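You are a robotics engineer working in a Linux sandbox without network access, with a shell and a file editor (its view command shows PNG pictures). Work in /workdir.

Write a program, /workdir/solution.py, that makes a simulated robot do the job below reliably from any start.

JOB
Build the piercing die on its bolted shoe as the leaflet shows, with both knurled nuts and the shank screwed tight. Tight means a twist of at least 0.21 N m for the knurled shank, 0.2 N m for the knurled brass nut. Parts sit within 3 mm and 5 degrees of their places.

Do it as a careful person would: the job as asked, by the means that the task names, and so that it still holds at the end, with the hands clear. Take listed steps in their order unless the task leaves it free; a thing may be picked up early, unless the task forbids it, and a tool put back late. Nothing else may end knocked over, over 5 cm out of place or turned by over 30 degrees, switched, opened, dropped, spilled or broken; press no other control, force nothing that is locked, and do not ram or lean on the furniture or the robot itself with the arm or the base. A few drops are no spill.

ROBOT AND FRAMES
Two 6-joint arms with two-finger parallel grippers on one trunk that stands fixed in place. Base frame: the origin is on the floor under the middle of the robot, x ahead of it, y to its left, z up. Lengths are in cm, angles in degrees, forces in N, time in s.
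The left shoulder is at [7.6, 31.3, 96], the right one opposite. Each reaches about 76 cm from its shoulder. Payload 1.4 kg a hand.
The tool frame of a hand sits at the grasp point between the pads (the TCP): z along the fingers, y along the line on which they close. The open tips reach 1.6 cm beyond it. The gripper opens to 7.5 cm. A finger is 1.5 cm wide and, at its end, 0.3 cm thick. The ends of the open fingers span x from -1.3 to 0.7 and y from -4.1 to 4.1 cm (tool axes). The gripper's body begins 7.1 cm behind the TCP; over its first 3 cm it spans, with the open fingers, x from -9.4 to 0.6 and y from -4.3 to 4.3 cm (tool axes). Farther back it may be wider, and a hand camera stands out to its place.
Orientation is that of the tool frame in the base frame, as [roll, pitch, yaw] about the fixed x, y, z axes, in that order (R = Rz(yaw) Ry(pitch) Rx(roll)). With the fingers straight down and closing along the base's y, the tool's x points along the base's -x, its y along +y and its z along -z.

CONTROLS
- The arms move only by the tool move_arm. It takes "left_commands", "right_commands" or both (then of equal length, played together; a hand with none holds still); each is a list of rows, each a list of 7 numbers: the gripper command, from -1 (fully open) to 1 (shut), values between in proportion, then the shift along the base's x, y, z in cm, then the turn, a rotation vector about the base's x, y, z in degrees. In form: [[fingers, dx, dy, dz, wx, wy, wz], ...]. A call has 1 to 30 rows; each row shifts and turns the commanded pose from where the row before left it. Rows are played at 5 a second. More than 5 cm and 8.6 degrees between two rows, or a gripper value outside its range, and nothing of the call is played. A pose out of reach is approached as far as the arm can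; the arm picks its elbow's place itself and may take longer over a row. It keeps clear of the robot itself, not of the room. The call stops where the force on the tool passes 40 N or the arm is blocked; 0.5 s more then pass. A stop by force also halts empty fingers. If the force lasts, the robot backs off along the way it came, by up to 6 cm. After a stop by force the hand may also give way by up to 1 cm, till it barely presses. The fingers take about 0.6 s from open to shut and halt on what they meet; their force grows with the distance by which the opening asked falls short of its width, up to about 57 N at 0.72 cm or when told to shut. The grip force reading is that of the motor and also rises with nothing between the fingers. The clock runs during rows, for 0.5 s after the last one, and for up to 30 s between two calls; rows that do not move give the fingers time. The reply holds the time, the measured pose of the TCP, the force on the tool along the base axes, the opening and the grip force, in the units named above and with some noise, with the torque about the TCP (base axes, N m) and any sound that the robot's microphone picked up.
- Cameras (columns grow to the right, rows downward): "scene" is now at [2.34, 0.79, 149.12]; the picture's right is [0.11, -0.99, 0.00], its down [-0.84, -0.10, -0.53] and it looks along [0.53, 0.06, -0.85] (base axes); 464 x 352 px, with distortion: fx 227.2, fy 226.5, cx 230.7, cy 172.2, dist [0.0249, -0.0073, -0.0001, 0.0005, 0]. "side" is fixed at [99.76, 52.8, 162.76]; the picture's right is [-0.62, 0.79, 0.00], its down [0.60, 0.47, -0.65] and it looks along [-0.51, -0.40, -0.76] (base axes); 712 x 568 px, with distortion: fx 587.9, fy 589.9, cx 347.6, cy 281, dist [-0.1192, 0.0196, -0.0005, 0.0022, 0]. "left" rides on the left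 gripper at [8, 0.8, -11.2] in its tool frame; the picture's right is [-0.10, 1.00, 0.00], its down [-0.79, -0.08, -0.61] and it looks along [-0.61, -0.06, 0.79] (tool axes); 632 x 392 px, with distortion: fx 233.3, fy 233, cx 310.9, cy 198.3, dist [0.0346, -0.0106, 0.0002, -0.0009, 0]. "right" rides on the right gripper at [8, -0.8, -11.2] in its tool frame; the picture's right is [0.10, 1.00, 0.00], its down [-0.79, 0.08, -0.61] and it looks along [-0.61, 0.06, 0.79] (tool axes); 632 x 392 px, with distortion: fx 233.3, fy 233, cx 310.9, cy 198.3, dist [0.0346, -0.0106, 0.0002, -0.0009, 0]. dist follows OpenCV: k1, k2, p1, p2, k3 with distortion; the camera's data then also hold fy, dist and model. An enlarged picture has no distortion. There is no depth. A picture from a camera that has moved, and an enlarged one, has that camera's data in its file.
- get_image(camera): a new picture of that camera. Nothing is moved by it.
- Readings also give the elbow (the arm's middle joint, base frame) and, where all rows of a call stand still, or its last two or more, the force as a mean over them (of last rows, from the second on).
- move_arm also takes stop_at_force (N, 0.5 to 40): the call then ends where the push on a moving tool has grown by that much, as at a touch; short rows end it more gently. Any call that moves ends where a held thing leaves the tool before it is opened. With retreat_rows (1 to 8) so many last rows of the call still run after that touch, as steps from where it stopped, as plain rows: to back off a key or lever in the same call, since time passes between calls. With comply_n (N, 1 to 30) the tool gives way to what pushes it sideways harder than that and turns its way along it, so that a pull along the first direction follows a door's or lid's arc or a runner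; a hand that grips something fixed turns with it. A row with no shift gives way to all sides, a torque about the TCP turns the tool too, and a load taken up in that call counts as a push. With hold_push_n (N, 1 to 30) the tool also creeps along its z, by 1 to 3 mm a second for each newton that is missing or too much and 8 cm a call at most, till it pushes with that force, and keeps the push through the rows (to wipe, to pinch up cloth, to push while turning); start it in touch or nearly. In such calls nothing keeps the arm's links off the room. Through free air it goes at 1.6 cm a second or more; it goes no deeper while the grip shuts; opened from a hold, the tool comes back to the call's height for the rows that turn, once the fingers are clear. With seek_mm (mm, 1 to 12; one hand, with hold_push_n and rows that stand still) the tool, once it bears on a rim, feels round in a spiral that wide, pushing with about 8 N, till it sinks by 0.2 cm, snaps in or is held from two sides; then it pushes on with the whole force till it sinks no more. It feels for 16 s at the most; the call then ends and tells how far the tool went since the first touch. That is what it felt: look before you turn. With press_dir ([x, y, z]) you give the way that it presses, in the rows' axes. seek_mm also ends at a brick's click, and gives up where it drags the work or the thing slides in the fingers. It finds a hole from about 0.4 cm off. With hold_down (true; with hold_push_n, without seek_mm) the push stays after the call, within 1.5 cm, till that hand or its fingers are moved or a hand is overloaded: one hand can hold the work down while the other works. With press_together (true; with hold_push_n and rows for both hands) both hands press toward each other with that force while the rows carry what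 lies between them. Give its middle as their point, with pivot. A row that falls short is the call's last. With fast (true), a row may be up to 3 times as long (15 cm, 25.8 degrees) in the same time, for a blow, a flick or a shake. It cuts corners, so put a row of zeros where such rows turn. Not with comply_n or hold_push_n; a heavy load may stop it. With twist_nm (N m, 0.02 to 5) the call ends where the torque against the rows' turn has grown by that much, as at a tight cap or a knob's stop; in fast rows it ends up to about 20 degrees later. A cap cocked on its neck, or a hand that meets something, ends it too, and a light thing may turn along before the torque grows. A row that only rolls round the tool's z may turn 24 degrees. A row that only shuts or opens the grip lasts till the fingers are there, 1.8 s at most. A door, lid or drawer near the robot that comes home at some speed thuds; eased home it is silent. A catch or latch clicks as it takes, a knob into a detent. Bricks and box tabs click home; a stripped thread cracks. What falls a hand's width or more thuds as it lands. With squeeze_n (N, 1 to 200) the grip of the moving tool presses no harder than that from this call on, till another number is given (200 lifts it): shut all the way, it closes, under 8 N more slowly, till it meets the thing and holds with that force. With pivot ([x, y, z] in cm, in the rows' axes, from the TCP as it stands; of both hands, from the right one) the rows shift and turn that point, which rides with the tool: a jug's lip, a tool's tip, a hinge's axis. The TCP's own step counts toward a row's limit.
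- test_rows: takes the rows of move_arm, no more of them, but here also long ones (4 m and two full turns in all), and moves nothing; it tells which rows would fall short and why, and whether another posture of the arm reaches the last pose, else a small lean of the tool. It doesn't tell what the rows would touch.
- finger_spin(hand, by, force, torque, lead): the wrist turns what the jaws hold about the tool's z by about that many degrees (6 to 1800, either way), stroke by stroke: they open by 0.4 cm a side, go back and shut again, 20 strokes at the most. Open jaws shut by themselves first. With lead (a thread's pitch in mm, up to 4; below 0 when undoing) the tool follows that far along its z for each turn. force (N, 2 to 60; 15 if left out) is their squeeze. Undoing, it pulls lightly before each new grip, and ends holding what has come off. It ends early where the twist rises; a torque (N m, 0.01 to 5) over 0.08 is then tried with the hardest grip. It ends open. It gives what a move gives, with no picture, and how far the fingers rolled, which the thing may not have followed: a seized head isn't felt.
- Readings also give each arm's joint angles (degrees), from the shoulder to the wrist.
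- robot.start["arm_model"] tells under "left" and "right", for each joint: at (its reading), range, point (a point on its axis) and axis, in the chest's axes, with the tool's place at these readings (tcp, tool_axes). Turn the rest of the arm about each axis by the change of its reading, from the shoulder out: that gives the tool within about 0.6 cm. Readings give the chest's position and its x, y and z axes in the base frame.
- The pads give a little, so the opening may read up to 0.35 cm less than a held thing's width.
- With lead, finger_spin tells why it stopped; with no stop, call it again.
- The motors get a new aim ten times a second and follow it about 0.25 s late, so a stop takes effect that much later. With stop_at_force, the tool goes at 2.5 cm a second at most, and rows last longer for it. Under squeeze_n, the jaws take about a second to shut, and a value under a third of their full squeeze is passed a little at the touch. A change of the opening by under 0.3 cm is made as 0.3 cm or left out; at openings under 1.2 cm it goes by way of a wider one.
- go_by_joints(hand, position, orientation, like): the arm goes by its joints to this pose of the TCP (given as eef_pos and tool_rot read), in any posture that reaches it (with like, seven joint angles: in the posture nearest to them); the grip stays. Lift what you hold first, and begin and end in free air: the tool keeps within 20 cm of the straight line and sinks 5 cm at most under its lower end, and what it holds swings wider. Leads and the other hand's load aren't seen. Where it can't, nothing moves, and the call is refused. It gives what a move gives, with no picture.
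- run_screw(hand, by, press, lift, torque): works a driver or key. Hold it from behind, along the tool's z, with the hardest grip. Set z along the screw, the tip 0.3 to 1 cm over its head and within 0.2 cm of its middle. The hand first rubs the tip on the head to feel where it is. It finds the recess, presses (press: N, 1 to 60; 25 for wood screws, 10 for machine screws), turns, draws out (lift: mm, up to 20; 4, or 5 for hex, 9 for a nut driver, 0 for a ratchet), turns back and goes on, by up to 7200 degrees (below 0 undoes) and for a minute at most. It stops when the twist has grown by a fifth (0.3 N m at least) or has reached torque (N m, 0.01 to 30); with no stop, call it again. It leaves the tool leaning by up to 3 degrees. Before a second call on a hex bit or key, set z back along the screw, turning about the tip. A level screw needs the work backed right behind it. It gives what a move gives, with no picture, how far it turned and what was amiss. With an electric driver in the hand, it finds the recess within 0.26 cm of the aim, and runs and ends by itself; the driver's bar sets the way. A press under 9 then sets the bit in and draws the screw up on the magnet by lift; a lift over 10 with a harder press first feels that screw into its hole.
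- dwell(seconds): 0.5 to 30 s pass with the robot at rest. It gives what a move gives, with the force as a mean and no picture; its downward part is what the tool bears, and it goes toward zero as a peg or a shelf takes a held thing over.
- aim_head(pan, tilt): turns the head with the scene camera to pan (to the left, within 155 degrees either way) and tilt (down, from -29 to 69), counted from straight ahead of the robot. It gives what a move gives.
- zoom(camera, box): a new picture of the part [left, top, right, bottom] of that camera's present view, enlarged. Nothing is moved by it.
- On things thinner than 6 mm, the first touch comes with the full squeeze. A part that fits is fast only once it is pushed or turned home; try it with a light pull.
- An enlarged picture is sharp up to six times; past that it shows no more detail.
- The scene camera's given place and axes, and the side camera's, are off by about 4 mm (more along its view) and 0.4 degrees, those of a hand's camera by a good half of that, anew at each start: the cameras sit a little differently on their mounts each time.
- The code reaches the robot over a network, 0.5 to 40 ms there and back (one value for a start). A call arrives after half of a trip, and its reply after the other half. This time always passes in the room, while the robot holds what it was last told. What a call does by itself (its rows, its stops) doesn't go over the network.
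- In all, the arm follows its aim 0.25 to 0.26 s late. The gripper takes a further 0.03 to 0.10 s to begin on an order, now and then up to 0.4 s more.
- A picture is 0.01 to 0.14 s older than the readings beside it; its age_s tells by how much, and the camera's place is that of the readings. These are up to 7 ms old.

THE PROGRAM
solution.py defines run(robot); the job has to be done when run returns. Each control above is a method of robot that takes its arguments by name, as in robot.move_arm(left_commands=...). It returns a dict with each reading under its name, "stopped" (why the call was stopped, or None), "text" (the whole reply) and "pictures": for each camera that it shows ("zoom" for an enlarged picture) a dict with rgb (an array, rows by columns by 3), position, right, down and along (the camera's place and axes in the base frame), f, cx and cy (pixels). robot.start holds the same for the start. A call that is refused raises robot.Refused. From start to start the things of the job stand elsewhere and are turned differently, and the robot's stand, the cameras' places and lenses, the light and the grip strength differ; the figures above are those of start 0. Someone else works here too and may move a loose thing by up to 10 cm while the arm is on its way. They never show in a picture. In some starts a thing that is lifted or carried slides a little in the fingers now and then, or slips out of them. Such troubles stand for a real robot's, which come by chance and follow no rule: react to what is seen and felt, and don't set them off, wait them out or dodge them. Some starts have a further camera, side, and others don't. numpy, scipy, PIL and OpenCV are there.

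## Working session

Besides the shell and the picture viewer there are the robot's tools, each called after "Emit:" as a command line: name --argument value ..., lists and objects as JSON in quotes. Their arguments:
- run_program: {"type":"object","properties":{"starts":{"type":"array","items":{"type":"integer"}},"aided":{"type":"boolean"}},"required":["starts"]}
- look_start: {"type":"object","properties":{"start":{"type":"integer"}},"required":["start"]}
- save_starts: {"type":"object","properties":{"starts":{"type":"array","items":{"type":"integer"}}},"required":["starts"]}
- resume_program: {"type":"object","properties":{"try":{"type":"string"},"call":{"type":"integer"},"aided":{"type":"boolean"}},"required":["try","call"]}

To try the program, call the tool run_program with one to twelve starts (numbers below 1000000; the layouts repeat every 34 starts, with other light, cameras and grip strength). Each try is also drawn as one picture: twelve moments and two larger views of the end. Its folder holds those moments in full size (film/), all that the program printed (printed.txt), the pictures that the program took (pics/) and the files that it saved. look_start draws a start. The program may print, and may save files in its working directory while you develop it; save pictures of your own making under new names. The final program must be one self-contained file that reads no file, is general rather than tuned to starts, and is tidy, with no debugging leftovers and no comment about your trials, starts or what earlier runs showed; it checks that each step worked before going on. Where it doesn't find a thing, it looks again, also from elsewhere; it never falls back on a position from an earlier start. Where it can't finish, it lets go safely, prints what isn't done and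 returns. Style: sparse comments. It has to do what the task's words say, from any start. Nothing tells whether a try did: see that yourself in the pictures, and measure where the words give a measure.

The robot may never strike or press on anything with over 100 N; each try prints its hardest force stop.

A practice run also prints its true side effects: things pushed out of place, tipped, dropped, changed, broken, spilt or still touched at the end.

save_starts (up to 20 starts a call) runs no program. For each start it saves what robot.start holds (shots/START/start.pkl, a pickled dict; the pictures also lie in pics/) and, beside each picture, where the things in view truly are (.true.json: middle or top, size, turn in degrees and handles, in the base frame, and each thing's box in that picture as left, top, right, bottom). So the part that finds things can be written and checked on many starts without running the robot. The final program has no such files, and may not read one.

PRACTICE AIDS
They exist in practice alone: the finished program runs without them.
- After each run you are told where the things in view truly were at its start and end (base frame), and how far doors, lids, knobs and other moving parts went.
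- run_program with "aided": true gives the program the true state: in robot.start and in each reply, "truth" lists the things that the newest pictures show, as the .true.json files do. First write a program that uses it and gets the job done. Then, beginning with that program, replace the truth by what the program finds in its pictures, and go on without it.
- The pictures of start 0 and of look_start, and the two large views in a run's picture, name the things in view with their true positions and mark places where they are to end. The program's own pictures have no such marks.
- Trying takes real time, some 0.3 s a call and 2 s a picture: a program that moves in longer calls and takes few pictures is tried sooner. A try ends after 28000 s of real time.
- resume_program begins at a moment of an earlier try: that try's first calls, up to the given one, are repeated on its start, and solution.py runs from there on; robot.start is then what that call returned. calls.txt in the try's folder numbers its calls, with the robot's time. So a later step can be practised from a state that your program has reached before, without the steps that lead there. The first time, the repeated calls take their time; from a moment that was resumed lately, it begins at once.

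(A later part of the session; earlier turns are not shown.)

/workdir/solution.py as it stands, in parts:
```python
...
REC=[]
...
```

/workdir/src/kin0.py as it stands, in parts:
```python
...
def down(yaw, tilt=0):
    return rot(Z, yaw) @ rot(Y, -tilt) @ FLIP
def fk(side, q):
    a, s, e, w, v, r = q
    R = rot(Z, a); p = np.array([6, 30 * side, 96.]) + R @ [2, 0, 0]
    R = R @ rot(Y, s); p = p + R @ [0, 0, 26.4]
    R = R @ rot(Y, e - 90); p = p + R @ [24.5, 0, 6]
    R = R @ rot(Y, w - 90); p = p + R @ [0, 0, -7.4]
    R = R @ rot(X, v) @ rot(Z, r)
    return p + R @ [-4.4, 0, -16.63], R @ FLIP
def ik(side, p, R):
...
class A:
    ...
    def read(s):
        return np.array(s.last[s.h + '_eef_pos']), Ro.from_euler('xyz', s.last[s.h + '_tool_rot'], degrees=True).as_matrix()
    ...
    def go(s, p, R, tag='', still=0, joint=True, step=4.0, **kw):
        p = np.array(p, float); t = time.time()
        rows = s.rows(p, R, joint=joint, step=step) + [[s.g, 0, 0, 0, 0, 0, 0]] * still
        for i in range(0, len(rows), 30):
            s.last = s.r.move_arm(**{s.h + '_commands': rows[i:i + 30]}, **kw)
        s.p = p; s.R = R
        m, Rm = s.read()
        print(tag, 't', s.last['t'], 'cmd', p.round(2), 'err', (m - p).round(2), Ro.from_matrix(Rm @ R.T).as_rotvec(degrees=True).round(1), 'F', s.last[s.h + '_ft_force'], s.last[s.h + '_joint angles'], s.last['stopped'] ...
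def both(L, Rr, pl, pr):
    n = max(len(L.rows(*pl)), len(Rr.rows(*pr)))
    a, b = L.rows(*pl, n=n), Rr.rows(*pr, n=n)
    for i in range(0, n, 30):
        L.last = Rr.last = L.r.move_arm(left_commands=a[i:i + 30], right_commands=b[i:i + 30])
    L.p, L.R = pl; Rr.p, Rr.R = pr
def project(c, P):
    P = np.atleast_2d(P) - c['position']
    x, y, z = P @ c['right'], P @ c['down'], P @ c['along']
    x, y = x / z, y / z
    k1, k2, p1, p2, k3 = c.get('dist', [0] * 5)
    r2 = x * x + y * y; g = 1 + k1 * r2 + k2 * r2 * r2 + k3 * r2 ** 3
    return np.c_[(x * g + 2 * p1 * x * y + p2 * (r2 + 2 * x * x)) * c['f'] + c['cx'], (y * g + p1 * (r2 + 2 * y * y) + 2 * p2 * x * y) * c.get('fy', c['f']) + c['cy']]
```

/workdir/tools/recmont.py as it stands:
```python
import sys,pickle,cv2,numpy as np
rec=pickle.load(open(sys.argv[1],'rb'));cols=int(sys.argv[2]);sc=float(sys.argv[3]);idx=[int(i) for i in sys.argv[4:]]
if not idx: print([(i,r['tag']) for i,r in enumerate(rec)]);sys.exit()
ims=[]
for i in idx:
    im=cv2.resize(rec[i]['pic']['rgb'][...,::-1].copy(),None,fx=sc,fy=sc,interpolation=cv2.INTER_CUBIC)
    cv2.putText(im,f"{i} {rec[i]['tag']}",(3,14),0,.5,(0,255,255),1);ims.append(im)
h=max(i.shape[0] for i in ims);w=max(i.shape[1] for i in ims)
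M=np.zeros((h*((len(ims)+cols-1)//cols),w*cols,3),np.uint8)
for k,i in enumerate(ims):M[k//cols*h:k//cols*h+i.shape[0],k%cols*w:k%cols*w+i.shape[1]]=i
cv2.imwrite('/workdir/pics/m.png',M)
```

View /workdir/pics/m.png

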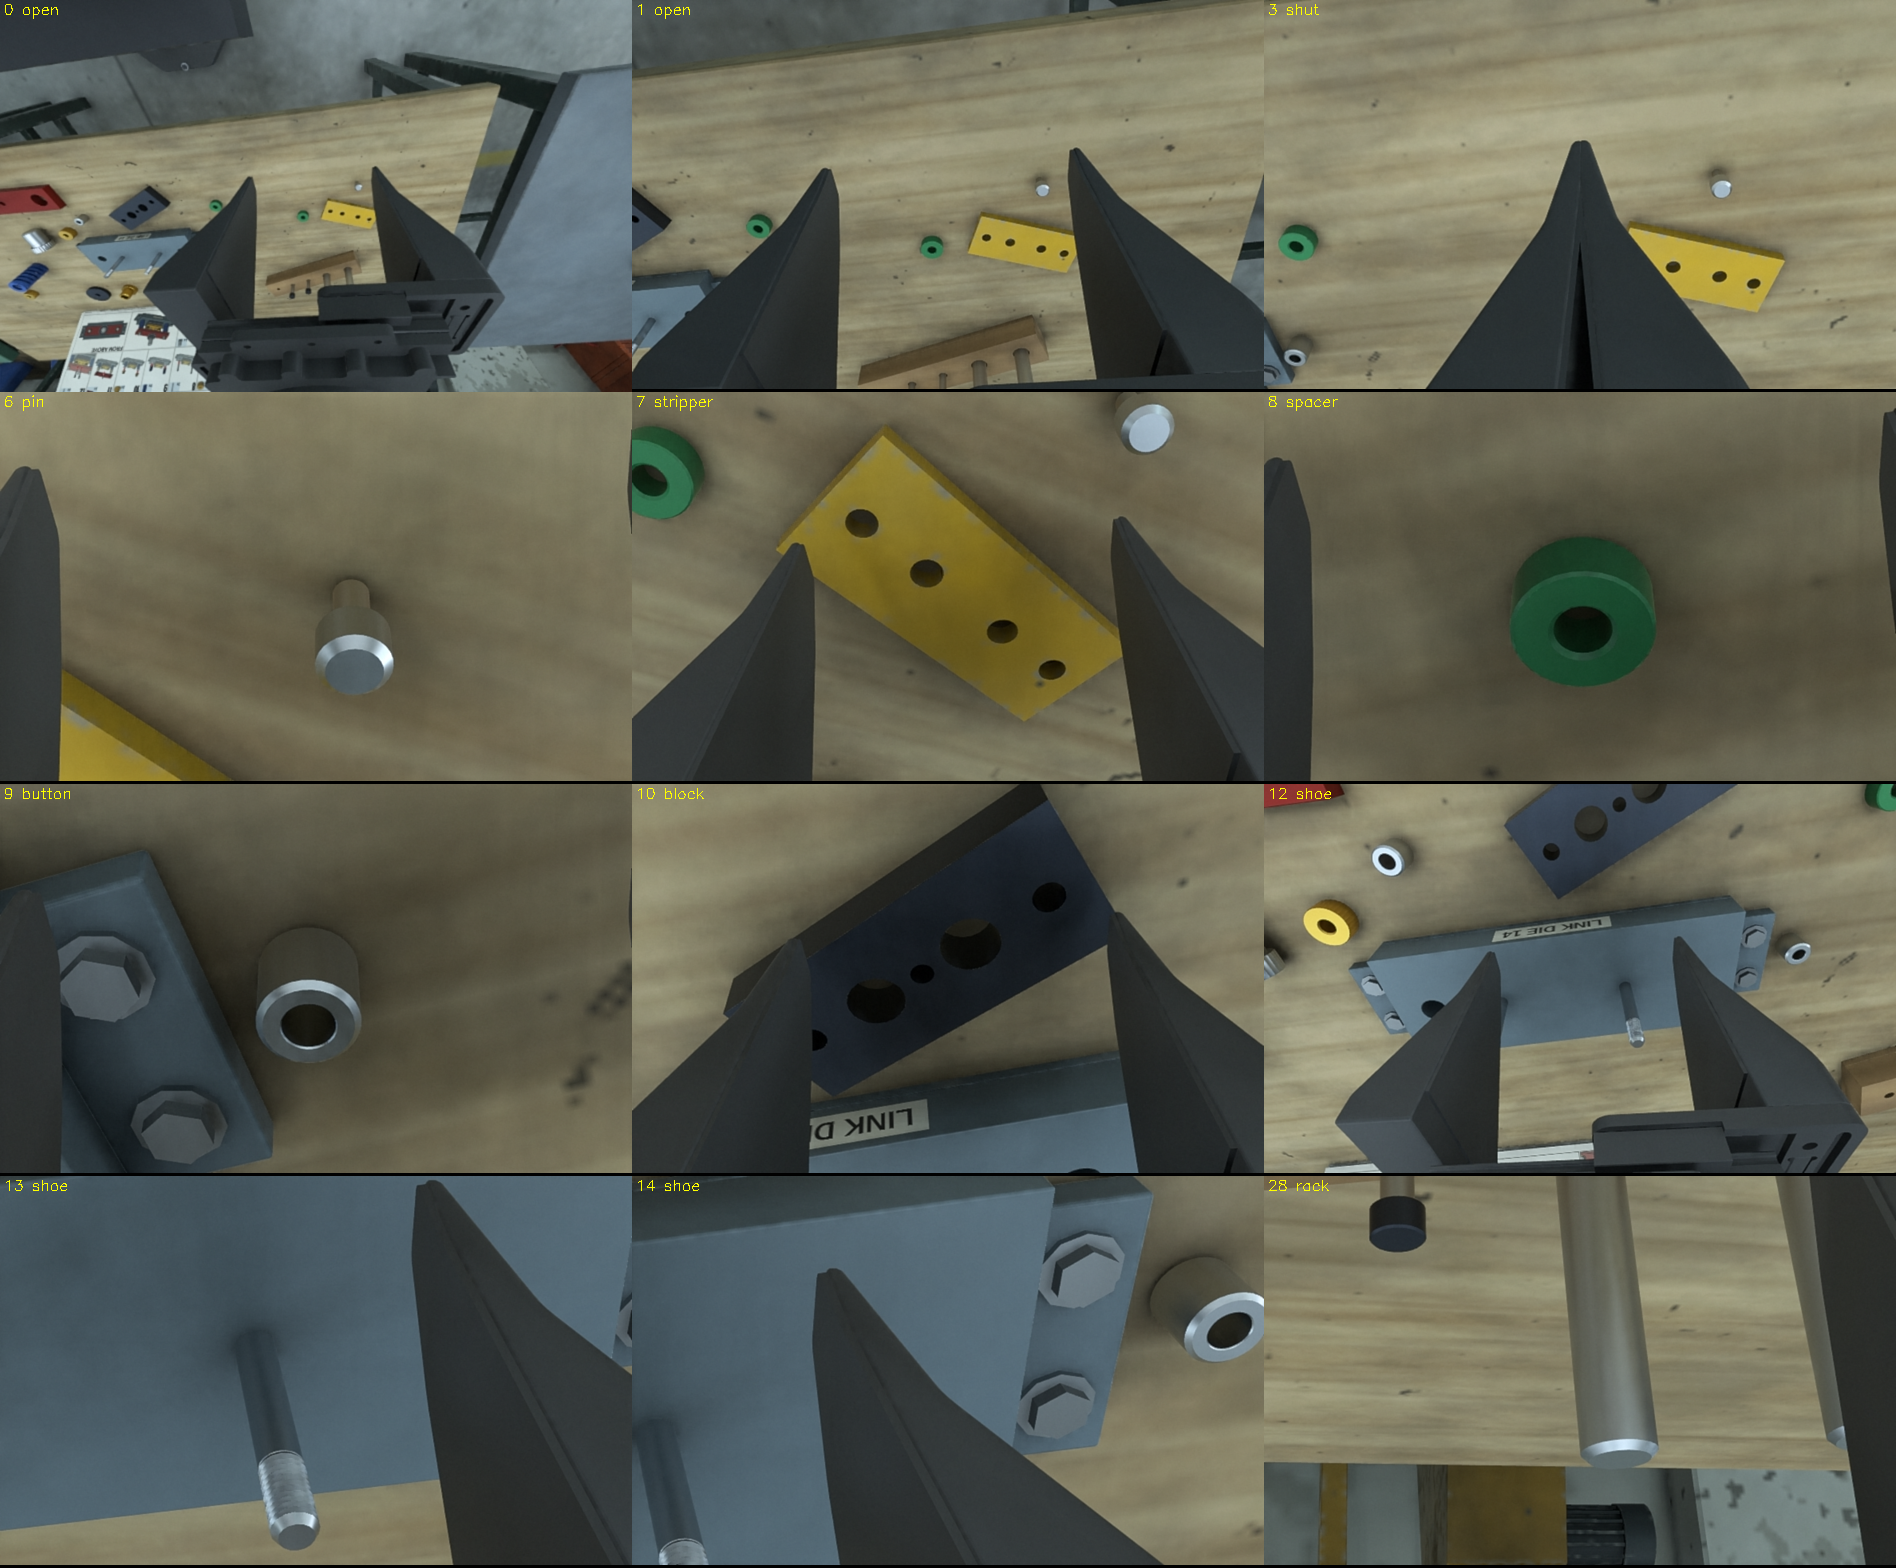

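```bash
cd /workdir; python3 tools/recmont.py runs/005_start34/rec.pkl 3 1 0 1 2 3 4 5 6 7 8 9 10 11
```

```text
(no output)
```

View /workdir/pics/m.png

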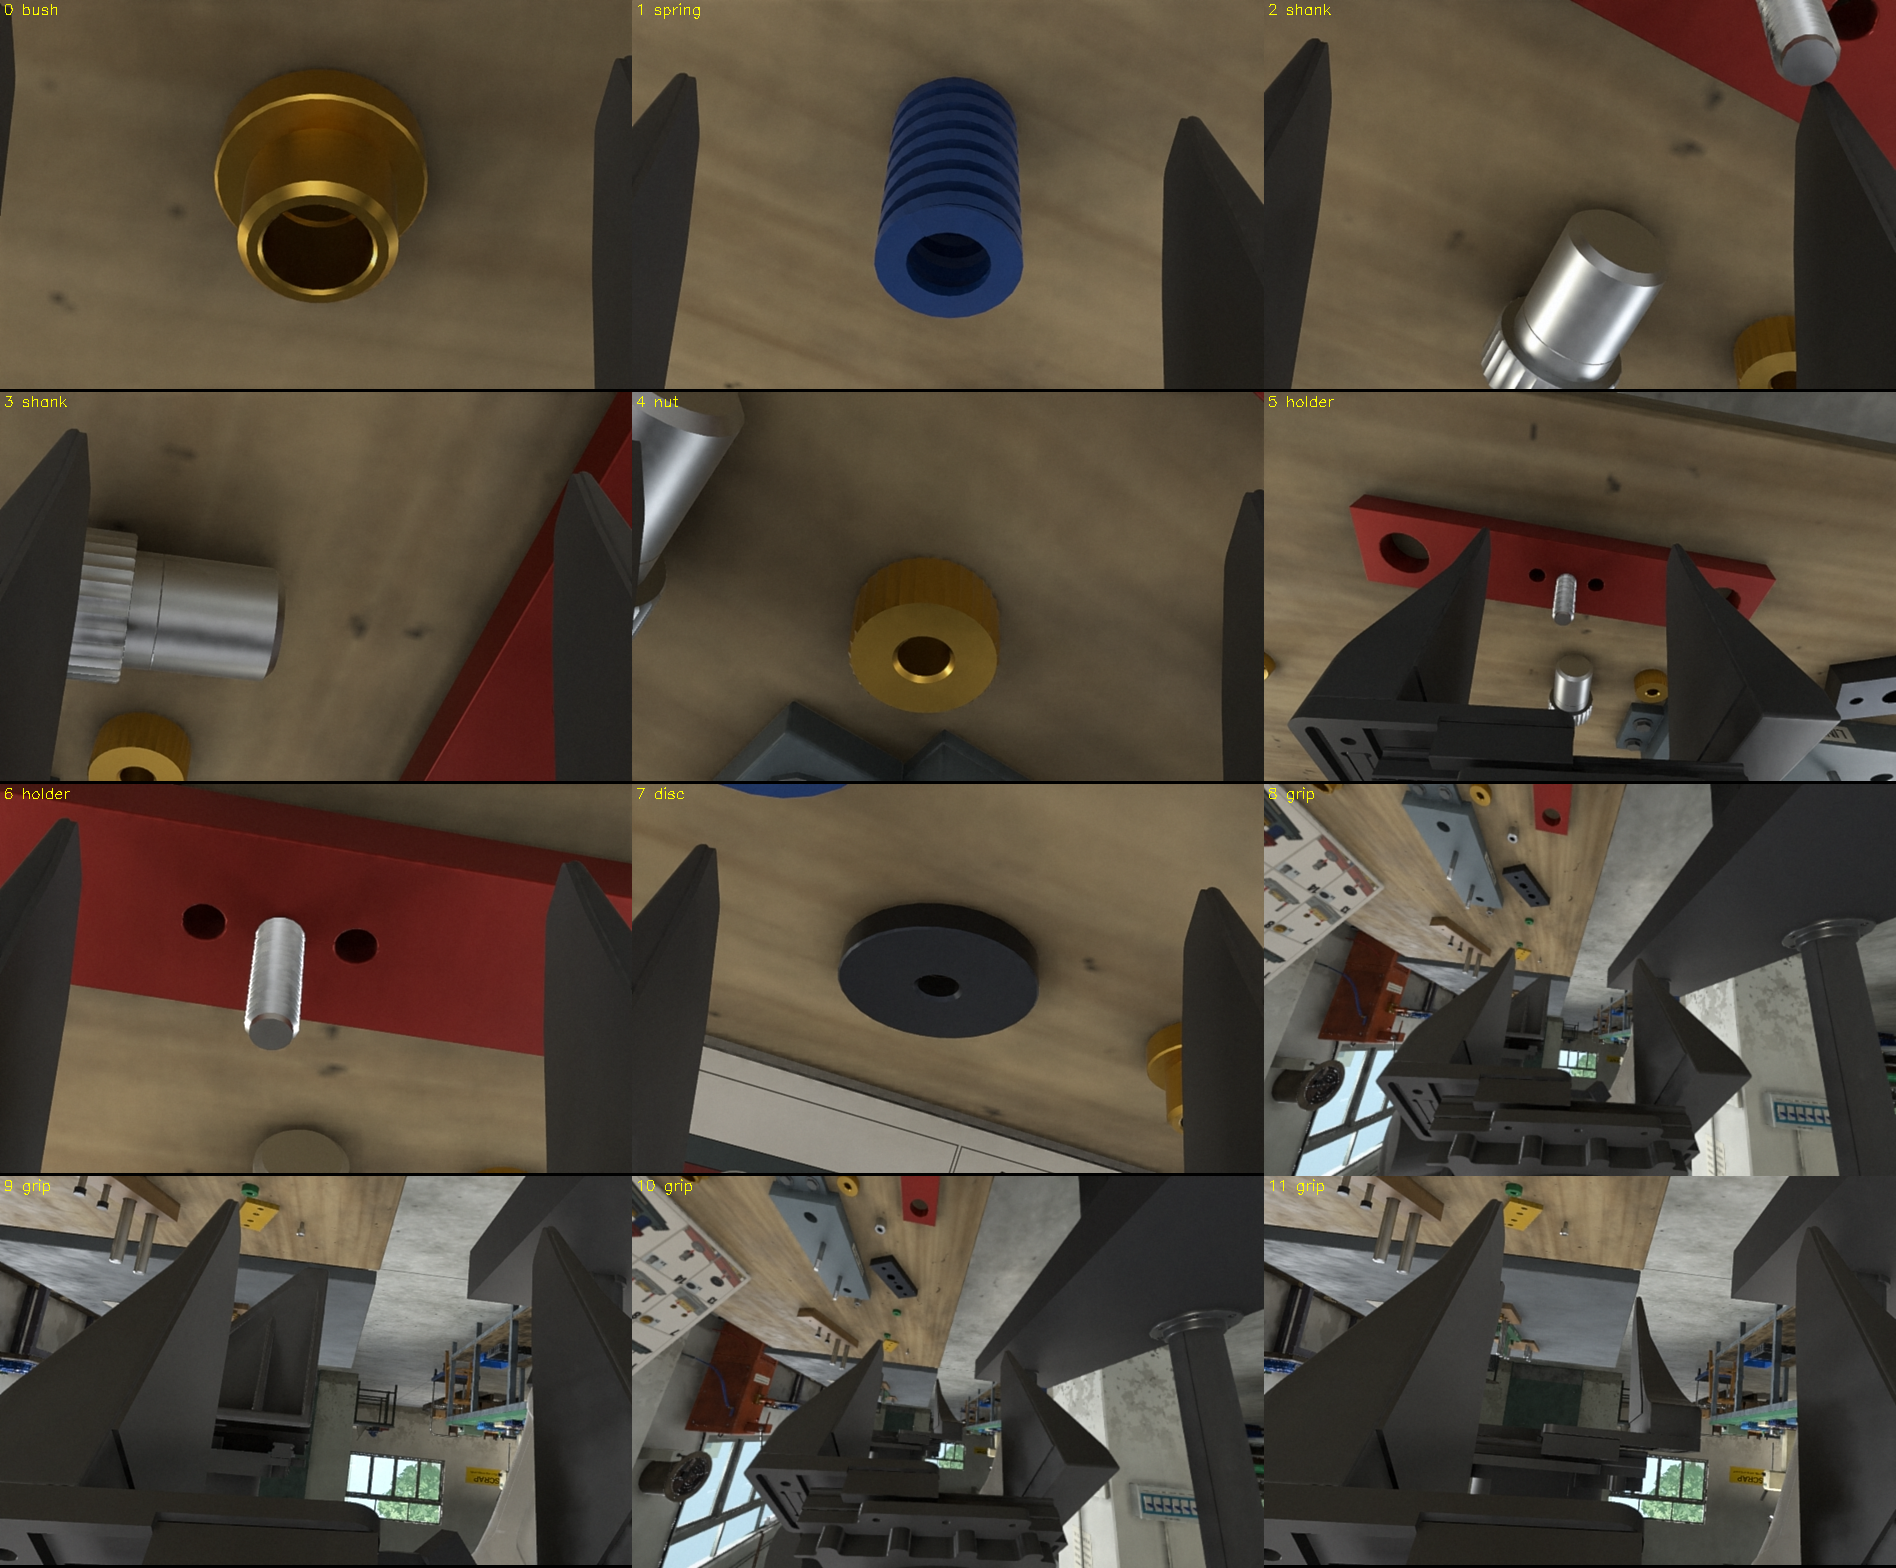

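```bash
cd /workdir; cat > tools/common.py <<'EOF'
import json,glob,cv2,numpy as np,pickle,os,re
np.set_printoptions(precision=2,suppress=True,linewidth=170)
def loadpic(png):
    d=json.load(open(png[:-4]+'.json'));d={k:(np.array(v) if isinstance(v,list) else v) for k,v in d.items()}
    d['rgb']=cv2.imread(png)[...,::-1].copy();return d
def truth(s):
    d={}
    for f in glob.glob(f'/workdir/shots/{s}/pics/*.true.json'):
        for th in json.load(open(f))['things']: d[(th['name'],tuple(th['centre']))]=th
    return list(d.values())
def montage(ims,cols,out='/workdir/pics/m.png',sc=1):
    ims=[cv2.resize(i,None,fx=sc,fy=sc,interpolation=cv2.INTER_AREA if sc<1 else cv2.INTER_CUBIC) if sc!=1 else i for i in ims]
    h=max(i.shape[0] for i in ims);w=max(i.shape[1] for i in ims)
    M=np.zeros((h*((len(ims)+cols-1)//cols),w*cols,3),np.uint8)
    for k,i in enumerate(ims):M[k//cols*h:k//cols*h+i.shape[0],k%cols*w:k%cols*w+i.shape[1]]=i
    cv2.imwrite(out,M[...,::-1])
EOF
cat > /tmp/o.py <<'EOF'
import sys;sys.path.insert(0,'/workdir/tools')
from common import *
exec(open('/workdir/src/kin0.py').read())
ims=[]
for s in range(6):
    tiles=[loadpic(f) for f in sorted(glob.glob(f'/workdir/runs/004_start{s}/pics/*zoom.png'))]
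    gx,gy=np.meshgrid(np.arange(80,16,-.15),np.arange(76,-72,-.15),indexing='ij')
    P=np.c_[gx.ravel(),gy.ravel(),np.full(gx.size,74.)]
    out=np.zeros(gx.shape+(3,),np.uint8)
    for t in tiles:
        uv=project(t,P).reshape(gx.shape+(2,)).astype(np.float32)
        m=(uv[...,0]>1)&(uv[...,1]>1)&(uv[...,0]<t['rgb'].shape[1]-2)&(uv[...,1]<t['rgb'].shape[0]-2)
        out[m]=cv2.remap(t['rgb'],uv,None,cv2.INTER_LINEAR)[m]
    ims.append(out)
montage(ims,2)
EOF
python3 /tmp/o.py
```

```text
(no output)
```

View /workdir/pics/m.png

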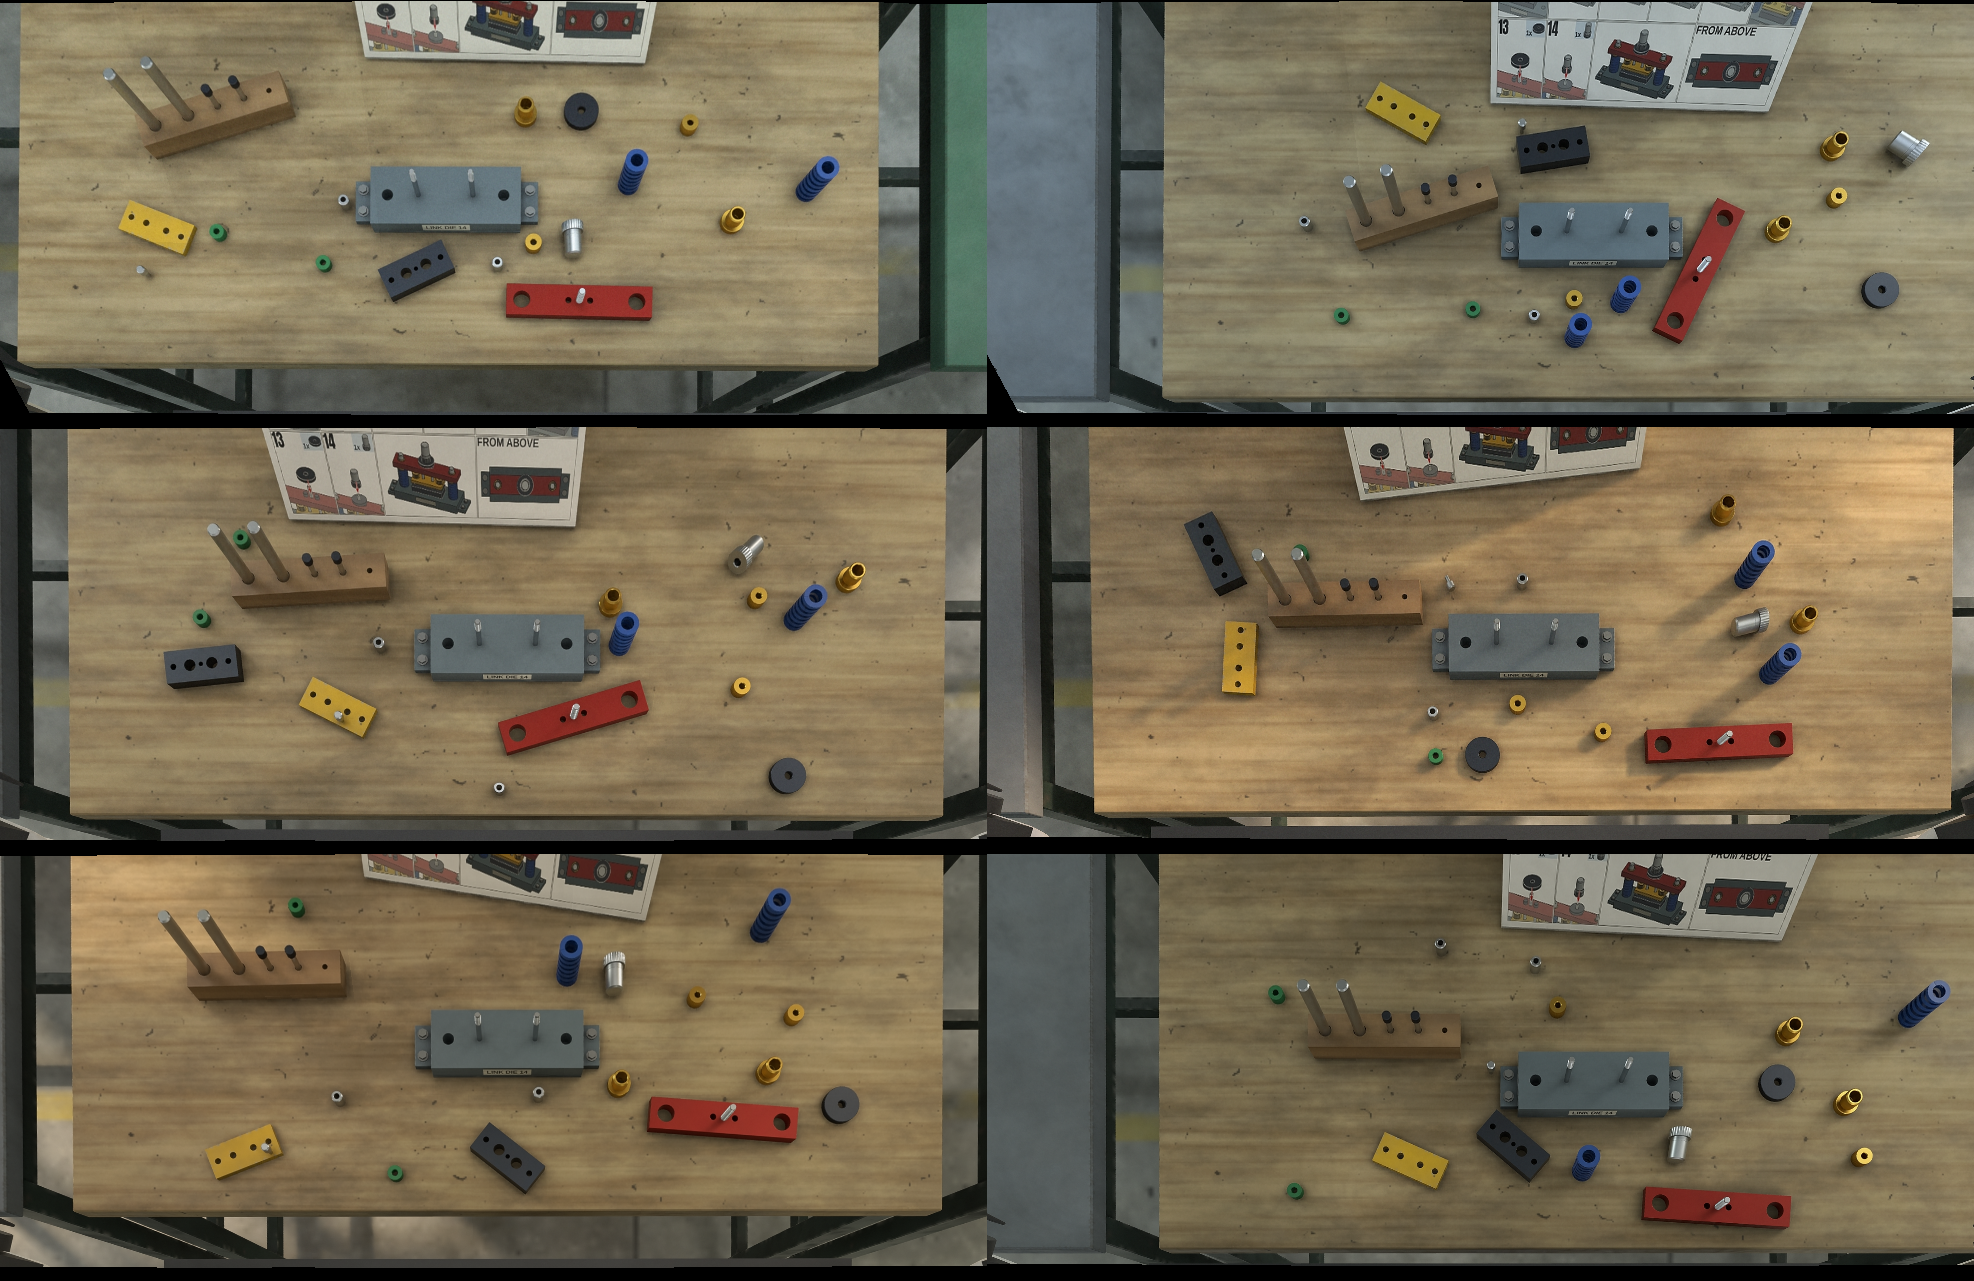

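```bash
cd /workdir
cat > src/a_geom.py <<'EOF'
import cv2
import numpy as np
from scipy.spatial.transform import Rotation

X, Y, Z = np.eye(3)
TABLE = 74.0


# ---------------------------------------------------------------- frames

def turn(vec):
    return cv2.Rodrigues(np.radians(np.asarray(vec, float)))[0]


def turn_of(R):
    return Rotation.from_matrix(R).as_rotvec(degrees=True)


def frame(p=(0, 0, 0), R=None):
    T = np.eye(4)
    T[:3, 3] = p
    if R is not None:
        T[:3, :3] = R
    return T


def inv(T):
    return frame(-T[:3, :3].T @ T[:3, 3], T[:3, :3].T)


def apply(T, P):
    return np.asarray(P) @ T[:3, :3].T + T[:3, 3]


def flat(x, y, z, yaw=0.0):
    return frame((x, y, z), turn(Z * yaw))


def shifted(T, d):
    return frame(T[:3, 3] + d, T[:3, :3])


def nudged(T, d, about):
    """T shifted by d[:3] and turned by d[3:] about a point."""
    R = turn(d[3:])
    return frame(about + R @ (T[:3, 3] - about) + d[:3], R @ T[:3, :3])


def heading(v):
    return np.degrees(np.arctan2(v[1], v[0]))


def angle(a, b):
    return np.degrees(np.arctan2(norm(np.cross(a, b)), np.dot(a, b)))


def norm(v):
    return np.linalg.norm(v, axis=-1)


def unit(v):
    return v / (norm(v)[..., None] + 1e-12)


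def wrap(a, period=360.0):
    return (a + period / 2) % period - period / 2


def swing(a, b):
    """The smallest turn that takes direction a to direction b."""
    return turn(unit(np.cross(a, b)) * angle(a, b))


# ---------------------------------------------------------------- solids

def segment(a, b, step):
    a, b = np.asarray(a, float), np.asarray(b, float)
    n = max(2, int(norm(b - a) / step))
    return a + np.outer((np.arange(n) + .5) / n, b - a), np.tile(unit(b - a), (n, 1))


def circle(x, y, z, r, step):
    n = max(12, int(2 * np.pi * r / step))
    a = (np.arange(n) + .5) * 2 * np.pi / n
    return np.c_[x + r * np.cos(a), y + r * np.sin(a), np.full(n, z)], np.c_[-np.sin(a), np.cos(a), np.zeros(n)]


class Round:
    """A turned solid along z, given by (z, radius) corners of its outside and of its bore."""

    def __init__(self, outside, bore=(), x=0.0, y=0.0, rims=None):
        self.outside, self.bore = np.array(outside, float), np.array(bore, float)
        self.x, self.y = x, y
        self.rims = list(outside) + list(bore) if rims is None else rims
        r = self.outside[:, 1].max()
        self.low = np.array([x - r, y - r, self.outside[0, 0]])
        self.high = np.array([x + r, y + r, self.outside[-1, 0]])

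    def distance(self, P):
        r, z = np.hypot(P[..., 0] - self.x, P[..., 1] - self.y), P[..., 2]
        out = r - np.interp(z, *self.outside.T)
        if len(self.bore):
            out = np.maximum(out, np.interp(z, *self.bore.T) - r)
        up = np.maximum(self.low[2] - z, z - self.high[2])
        return np.where((out > 0) & (up > 0), np.hypot(out, up), np.maximum(out, up))

    def edges(self, eye, step):
        found = [circle(self.x, self.y, z, r, step) for z, r in self.rims]
        dx, dy = eye[0] - self.x, eye[1] - self.y
        for (z0, r), (z1, r1) in zip(self.outside, self.outside[1:]):
            if abs(r - r1) < 1e-6 and z1 - z0 > .25 and np.hypot(dx, dy) > 1.2 * r:
                for side in (1, -1):
                    a = np.arctan2(dy, dx) + side * np.arccos(r / np.hypot(dx, dy))
                    x, y = self.x + r * np.cos(a), self.y + r * np.sin(a)
                    found.append(segment((x, y, z0), (x, y, z1), step))
        return found


class Slab:
    """A box with upright holes, given as (x, radius), along its middle line."""

    def __init__(self, length, width, z0, z1, holes=(), x=0.0):
        self.low = np.array([x - length / 2, -width / 2, z0])
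        self.high = np.array([x + length / 2, width / 2, z1])
        self.holes = holes

    def distance(self, P):
        d = np.maximum(self.low - P, P - self.high)
        out = norm(np.maximum(d, 0)) + np.minimum(d.max(-1), 0)
        for x, r in self.holes:
            out = np.maximum(out, r - np.hypot(P[..., 0] - x, P[..., 1]))
        return out

    def edges(self, eye, step):
        (x0, y0, z0), (x1, y1, z1) = self.low, self.high
        ring = [(x0, y0), (x1, y0), (x1, y1), (x0, y1)]
        found = []
        for a, b in zip(ring, ring[1:] + ring[:1]):
            found += [segment((*a, z), (*b, z), 1.5 * step) for z in (z0, z1)]
            found.append(segment((*a, z0), (*a, z1), 1.5 * step))
        return found + [circle(x, 0, z1, r, step) for x, r in self.holes]


def crosses(solid, A, B, margin, samples=24):
    """Which of the lines from the points A to the point B pass through a solid."""
    D = B - A
    D = np.where(np.abs(D) < 1e-9, 1e-9, D)
    t0, t1 = (solid.low - max(margin, 0) - A) / D, (solid.high + max(margin, 0) - A) / D
    near, far = np.maximum(np.minimum(t0, t1).max(1), 0), np.minimum(np.maximum(t0, t1).min(1), 1)
    hit = far > near
    if hit.any():
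        t = near[hit, None] + (far - near)[hit, None] * ((np.arange(samples) + .5) / samples) ** 1.5
        hit[hit] = solid.distance(A[hit, None] + t[..., None] * D[hit, None]).min(1) < margin
    return hit
EOF
cat > src/exp3.py <<'EOF'
sys.stdout=open('log.txt','w',buffering=1)
def run(robot):
    L,R=A(robot,'left'),A(robot,'right')
    both(L,R,fk(1,[70,0,100,80,0,0]),fk(-1,[-70,0,100,80,0,0]))
    r=robot.aim_head(pan=0,tilt=57)
    c=robot.get_image(camera='scene')['pictures']['scene']
    gx,gy=np.meshgrid(np.linspace(20,76,15),np.linspace(-72,76,38))
    uv=project(c,np.c_[gx.ravel(),gy.ravel(),np.full(gx.size,75.)])
    z=1100/c['f']; w,h=464/z,352/z
    y=uv[:,1].min()-4;n=0
    while y<uv[:,1].max():
        sel=uv[(uv[:,1]>y-4)&(uv[:,1]<y+h+4)]
        x0,x1=max(0,sel[:,0].min()),min(464,sel[:,0].max())
        k=int(np.ceil((x1-x0-4)/(w-4)))
        for x in np.linspace(x0,x1-w,k):
            robot.zoom(camera='scene',box=[float(x),float(y),float(x+w),float(y+h)]);n+=1
        y+=h-4
    mode=int(os.getcwd().split('start')[-1]);REC=[]
    def keep(A,tag,pic):
        REC.append(dict(tag=tag,hand=A.h,read=A.read(),width=A.last[A.h+'_gripper_width'],cmd=(A.p,A.R),pic=pic));pickle.dump(REC,open('rec.pkl','wb'))
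    if mode==6:
        along=c['along']
        def headshot(tag,size=11,dz=-3):
            P=L.p+L.R@[-2,0,dz];u,v=project(c,P)[0];w=size*c['f']/((P-c['position'])@along)
            keep(L,tag,robot.zoom(camera='scene',box=[float(x) for x in(u-w*.66,v-w/2,u+w*.66,v+w/2)])['pictures']['zoom'])
        p=np.array([44,14,104.]);v=(p-c['position'])/np.linalg.norm(p-c['position'])
        zt=np.array([.6,-.8,0]);zt-=v*(v@zt);zt/=np.linalg.norm(zt)
        for tag,yt in (('side',v),('front',np.cross(zt,v)),('side2',-v),('back',-np.cross(zt,v))):
            Rt=np.c_[np.cross(yt,zt),yt,zt];q=ik(1,p,Rt);print(tag,q)
            if q is None or abs(q[5])>117 or abs(q[3])>87 or abs(q[4])>87: continue
            L.g=-1;L.go(p,Rt,tag,still=3);headshot(tag,8,-1.5);headshot(tag,30,-9)
            L.g=1;L.go(p,Rt,tag,still=4);headshot(tag,8,-1.5)
        return
    if mode>11: return
    # shoe by colour, then views of it from both hands
    gx,gy=np.meshgrid(np.arange(38,58,.5),np.arange(-30,30,.5),indexing='ij')
    uv=project(c,np.c_[gx.ravel(),gy.ravel(),np.full(gx.size,76.)]).reshape(gx.shape+(2,)).astype(np.float32)
    o=cv2.remap(c['rgb'],uv,None,cv2.INTER_LINEAR).astype(np.float32)
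    m=((o[...,2]>o[...,0])&(o[...,1]>o[...,0])&(o[...,2]<1.3*o[...,1])&(o[...,1]>50)).astype(np.float32)
    i=np.unravel_index(cv2.blur(m,(46,17)).argmax(),m.shape);S=np.array([gx[i],gy[i],76.5]);print('shoe',S)
    rng=np.random.default_rng(mode)
    for Ar in (L,R):
        s=Ar.side;az=np.degrees(np.arctan2(S[1]-30*s,S[0]-6));n=0
        Ar.go(*fk(s,[az,5,100,70,0,0]))
        for k in range(200):
            yaw=az+(-90+22*n)+rng.uniform(-10,10);tilt=rng.choice([0,0,10,20,30]);d=rng.uniform(20,30)
            Rt=down(yaw,tilt);p=S+[0,rng.uniform(-6,6),0]-Rt@(np.array([8,.8*s,-11.2])+d*np.array([-.61,-.06*s,.79]))
            p[2]=max(p[2],89 if s>0 else 85)+tilt*.1
            q=ik(s,p,Rt)
            if q is None or q[2]<30 or abs(q[5])>115 or q[3]>86: continue
            Ar.go(p,Rt,'shoe')
            keep(Ar,'shoe',robot.zoom(camera=Ar.h,box=[79,10,553,304])['pictures']['zoom']);n+=1
            if n==9:break
        Ar.go(*fk(s,[az,5,100,70,0,0]));Ar.go(*fk(s,[70*s,0,100,80,0,0]))
EOF
cat src/kin0.py src/exp3.py > solution.py
```

```text
(no output)
```

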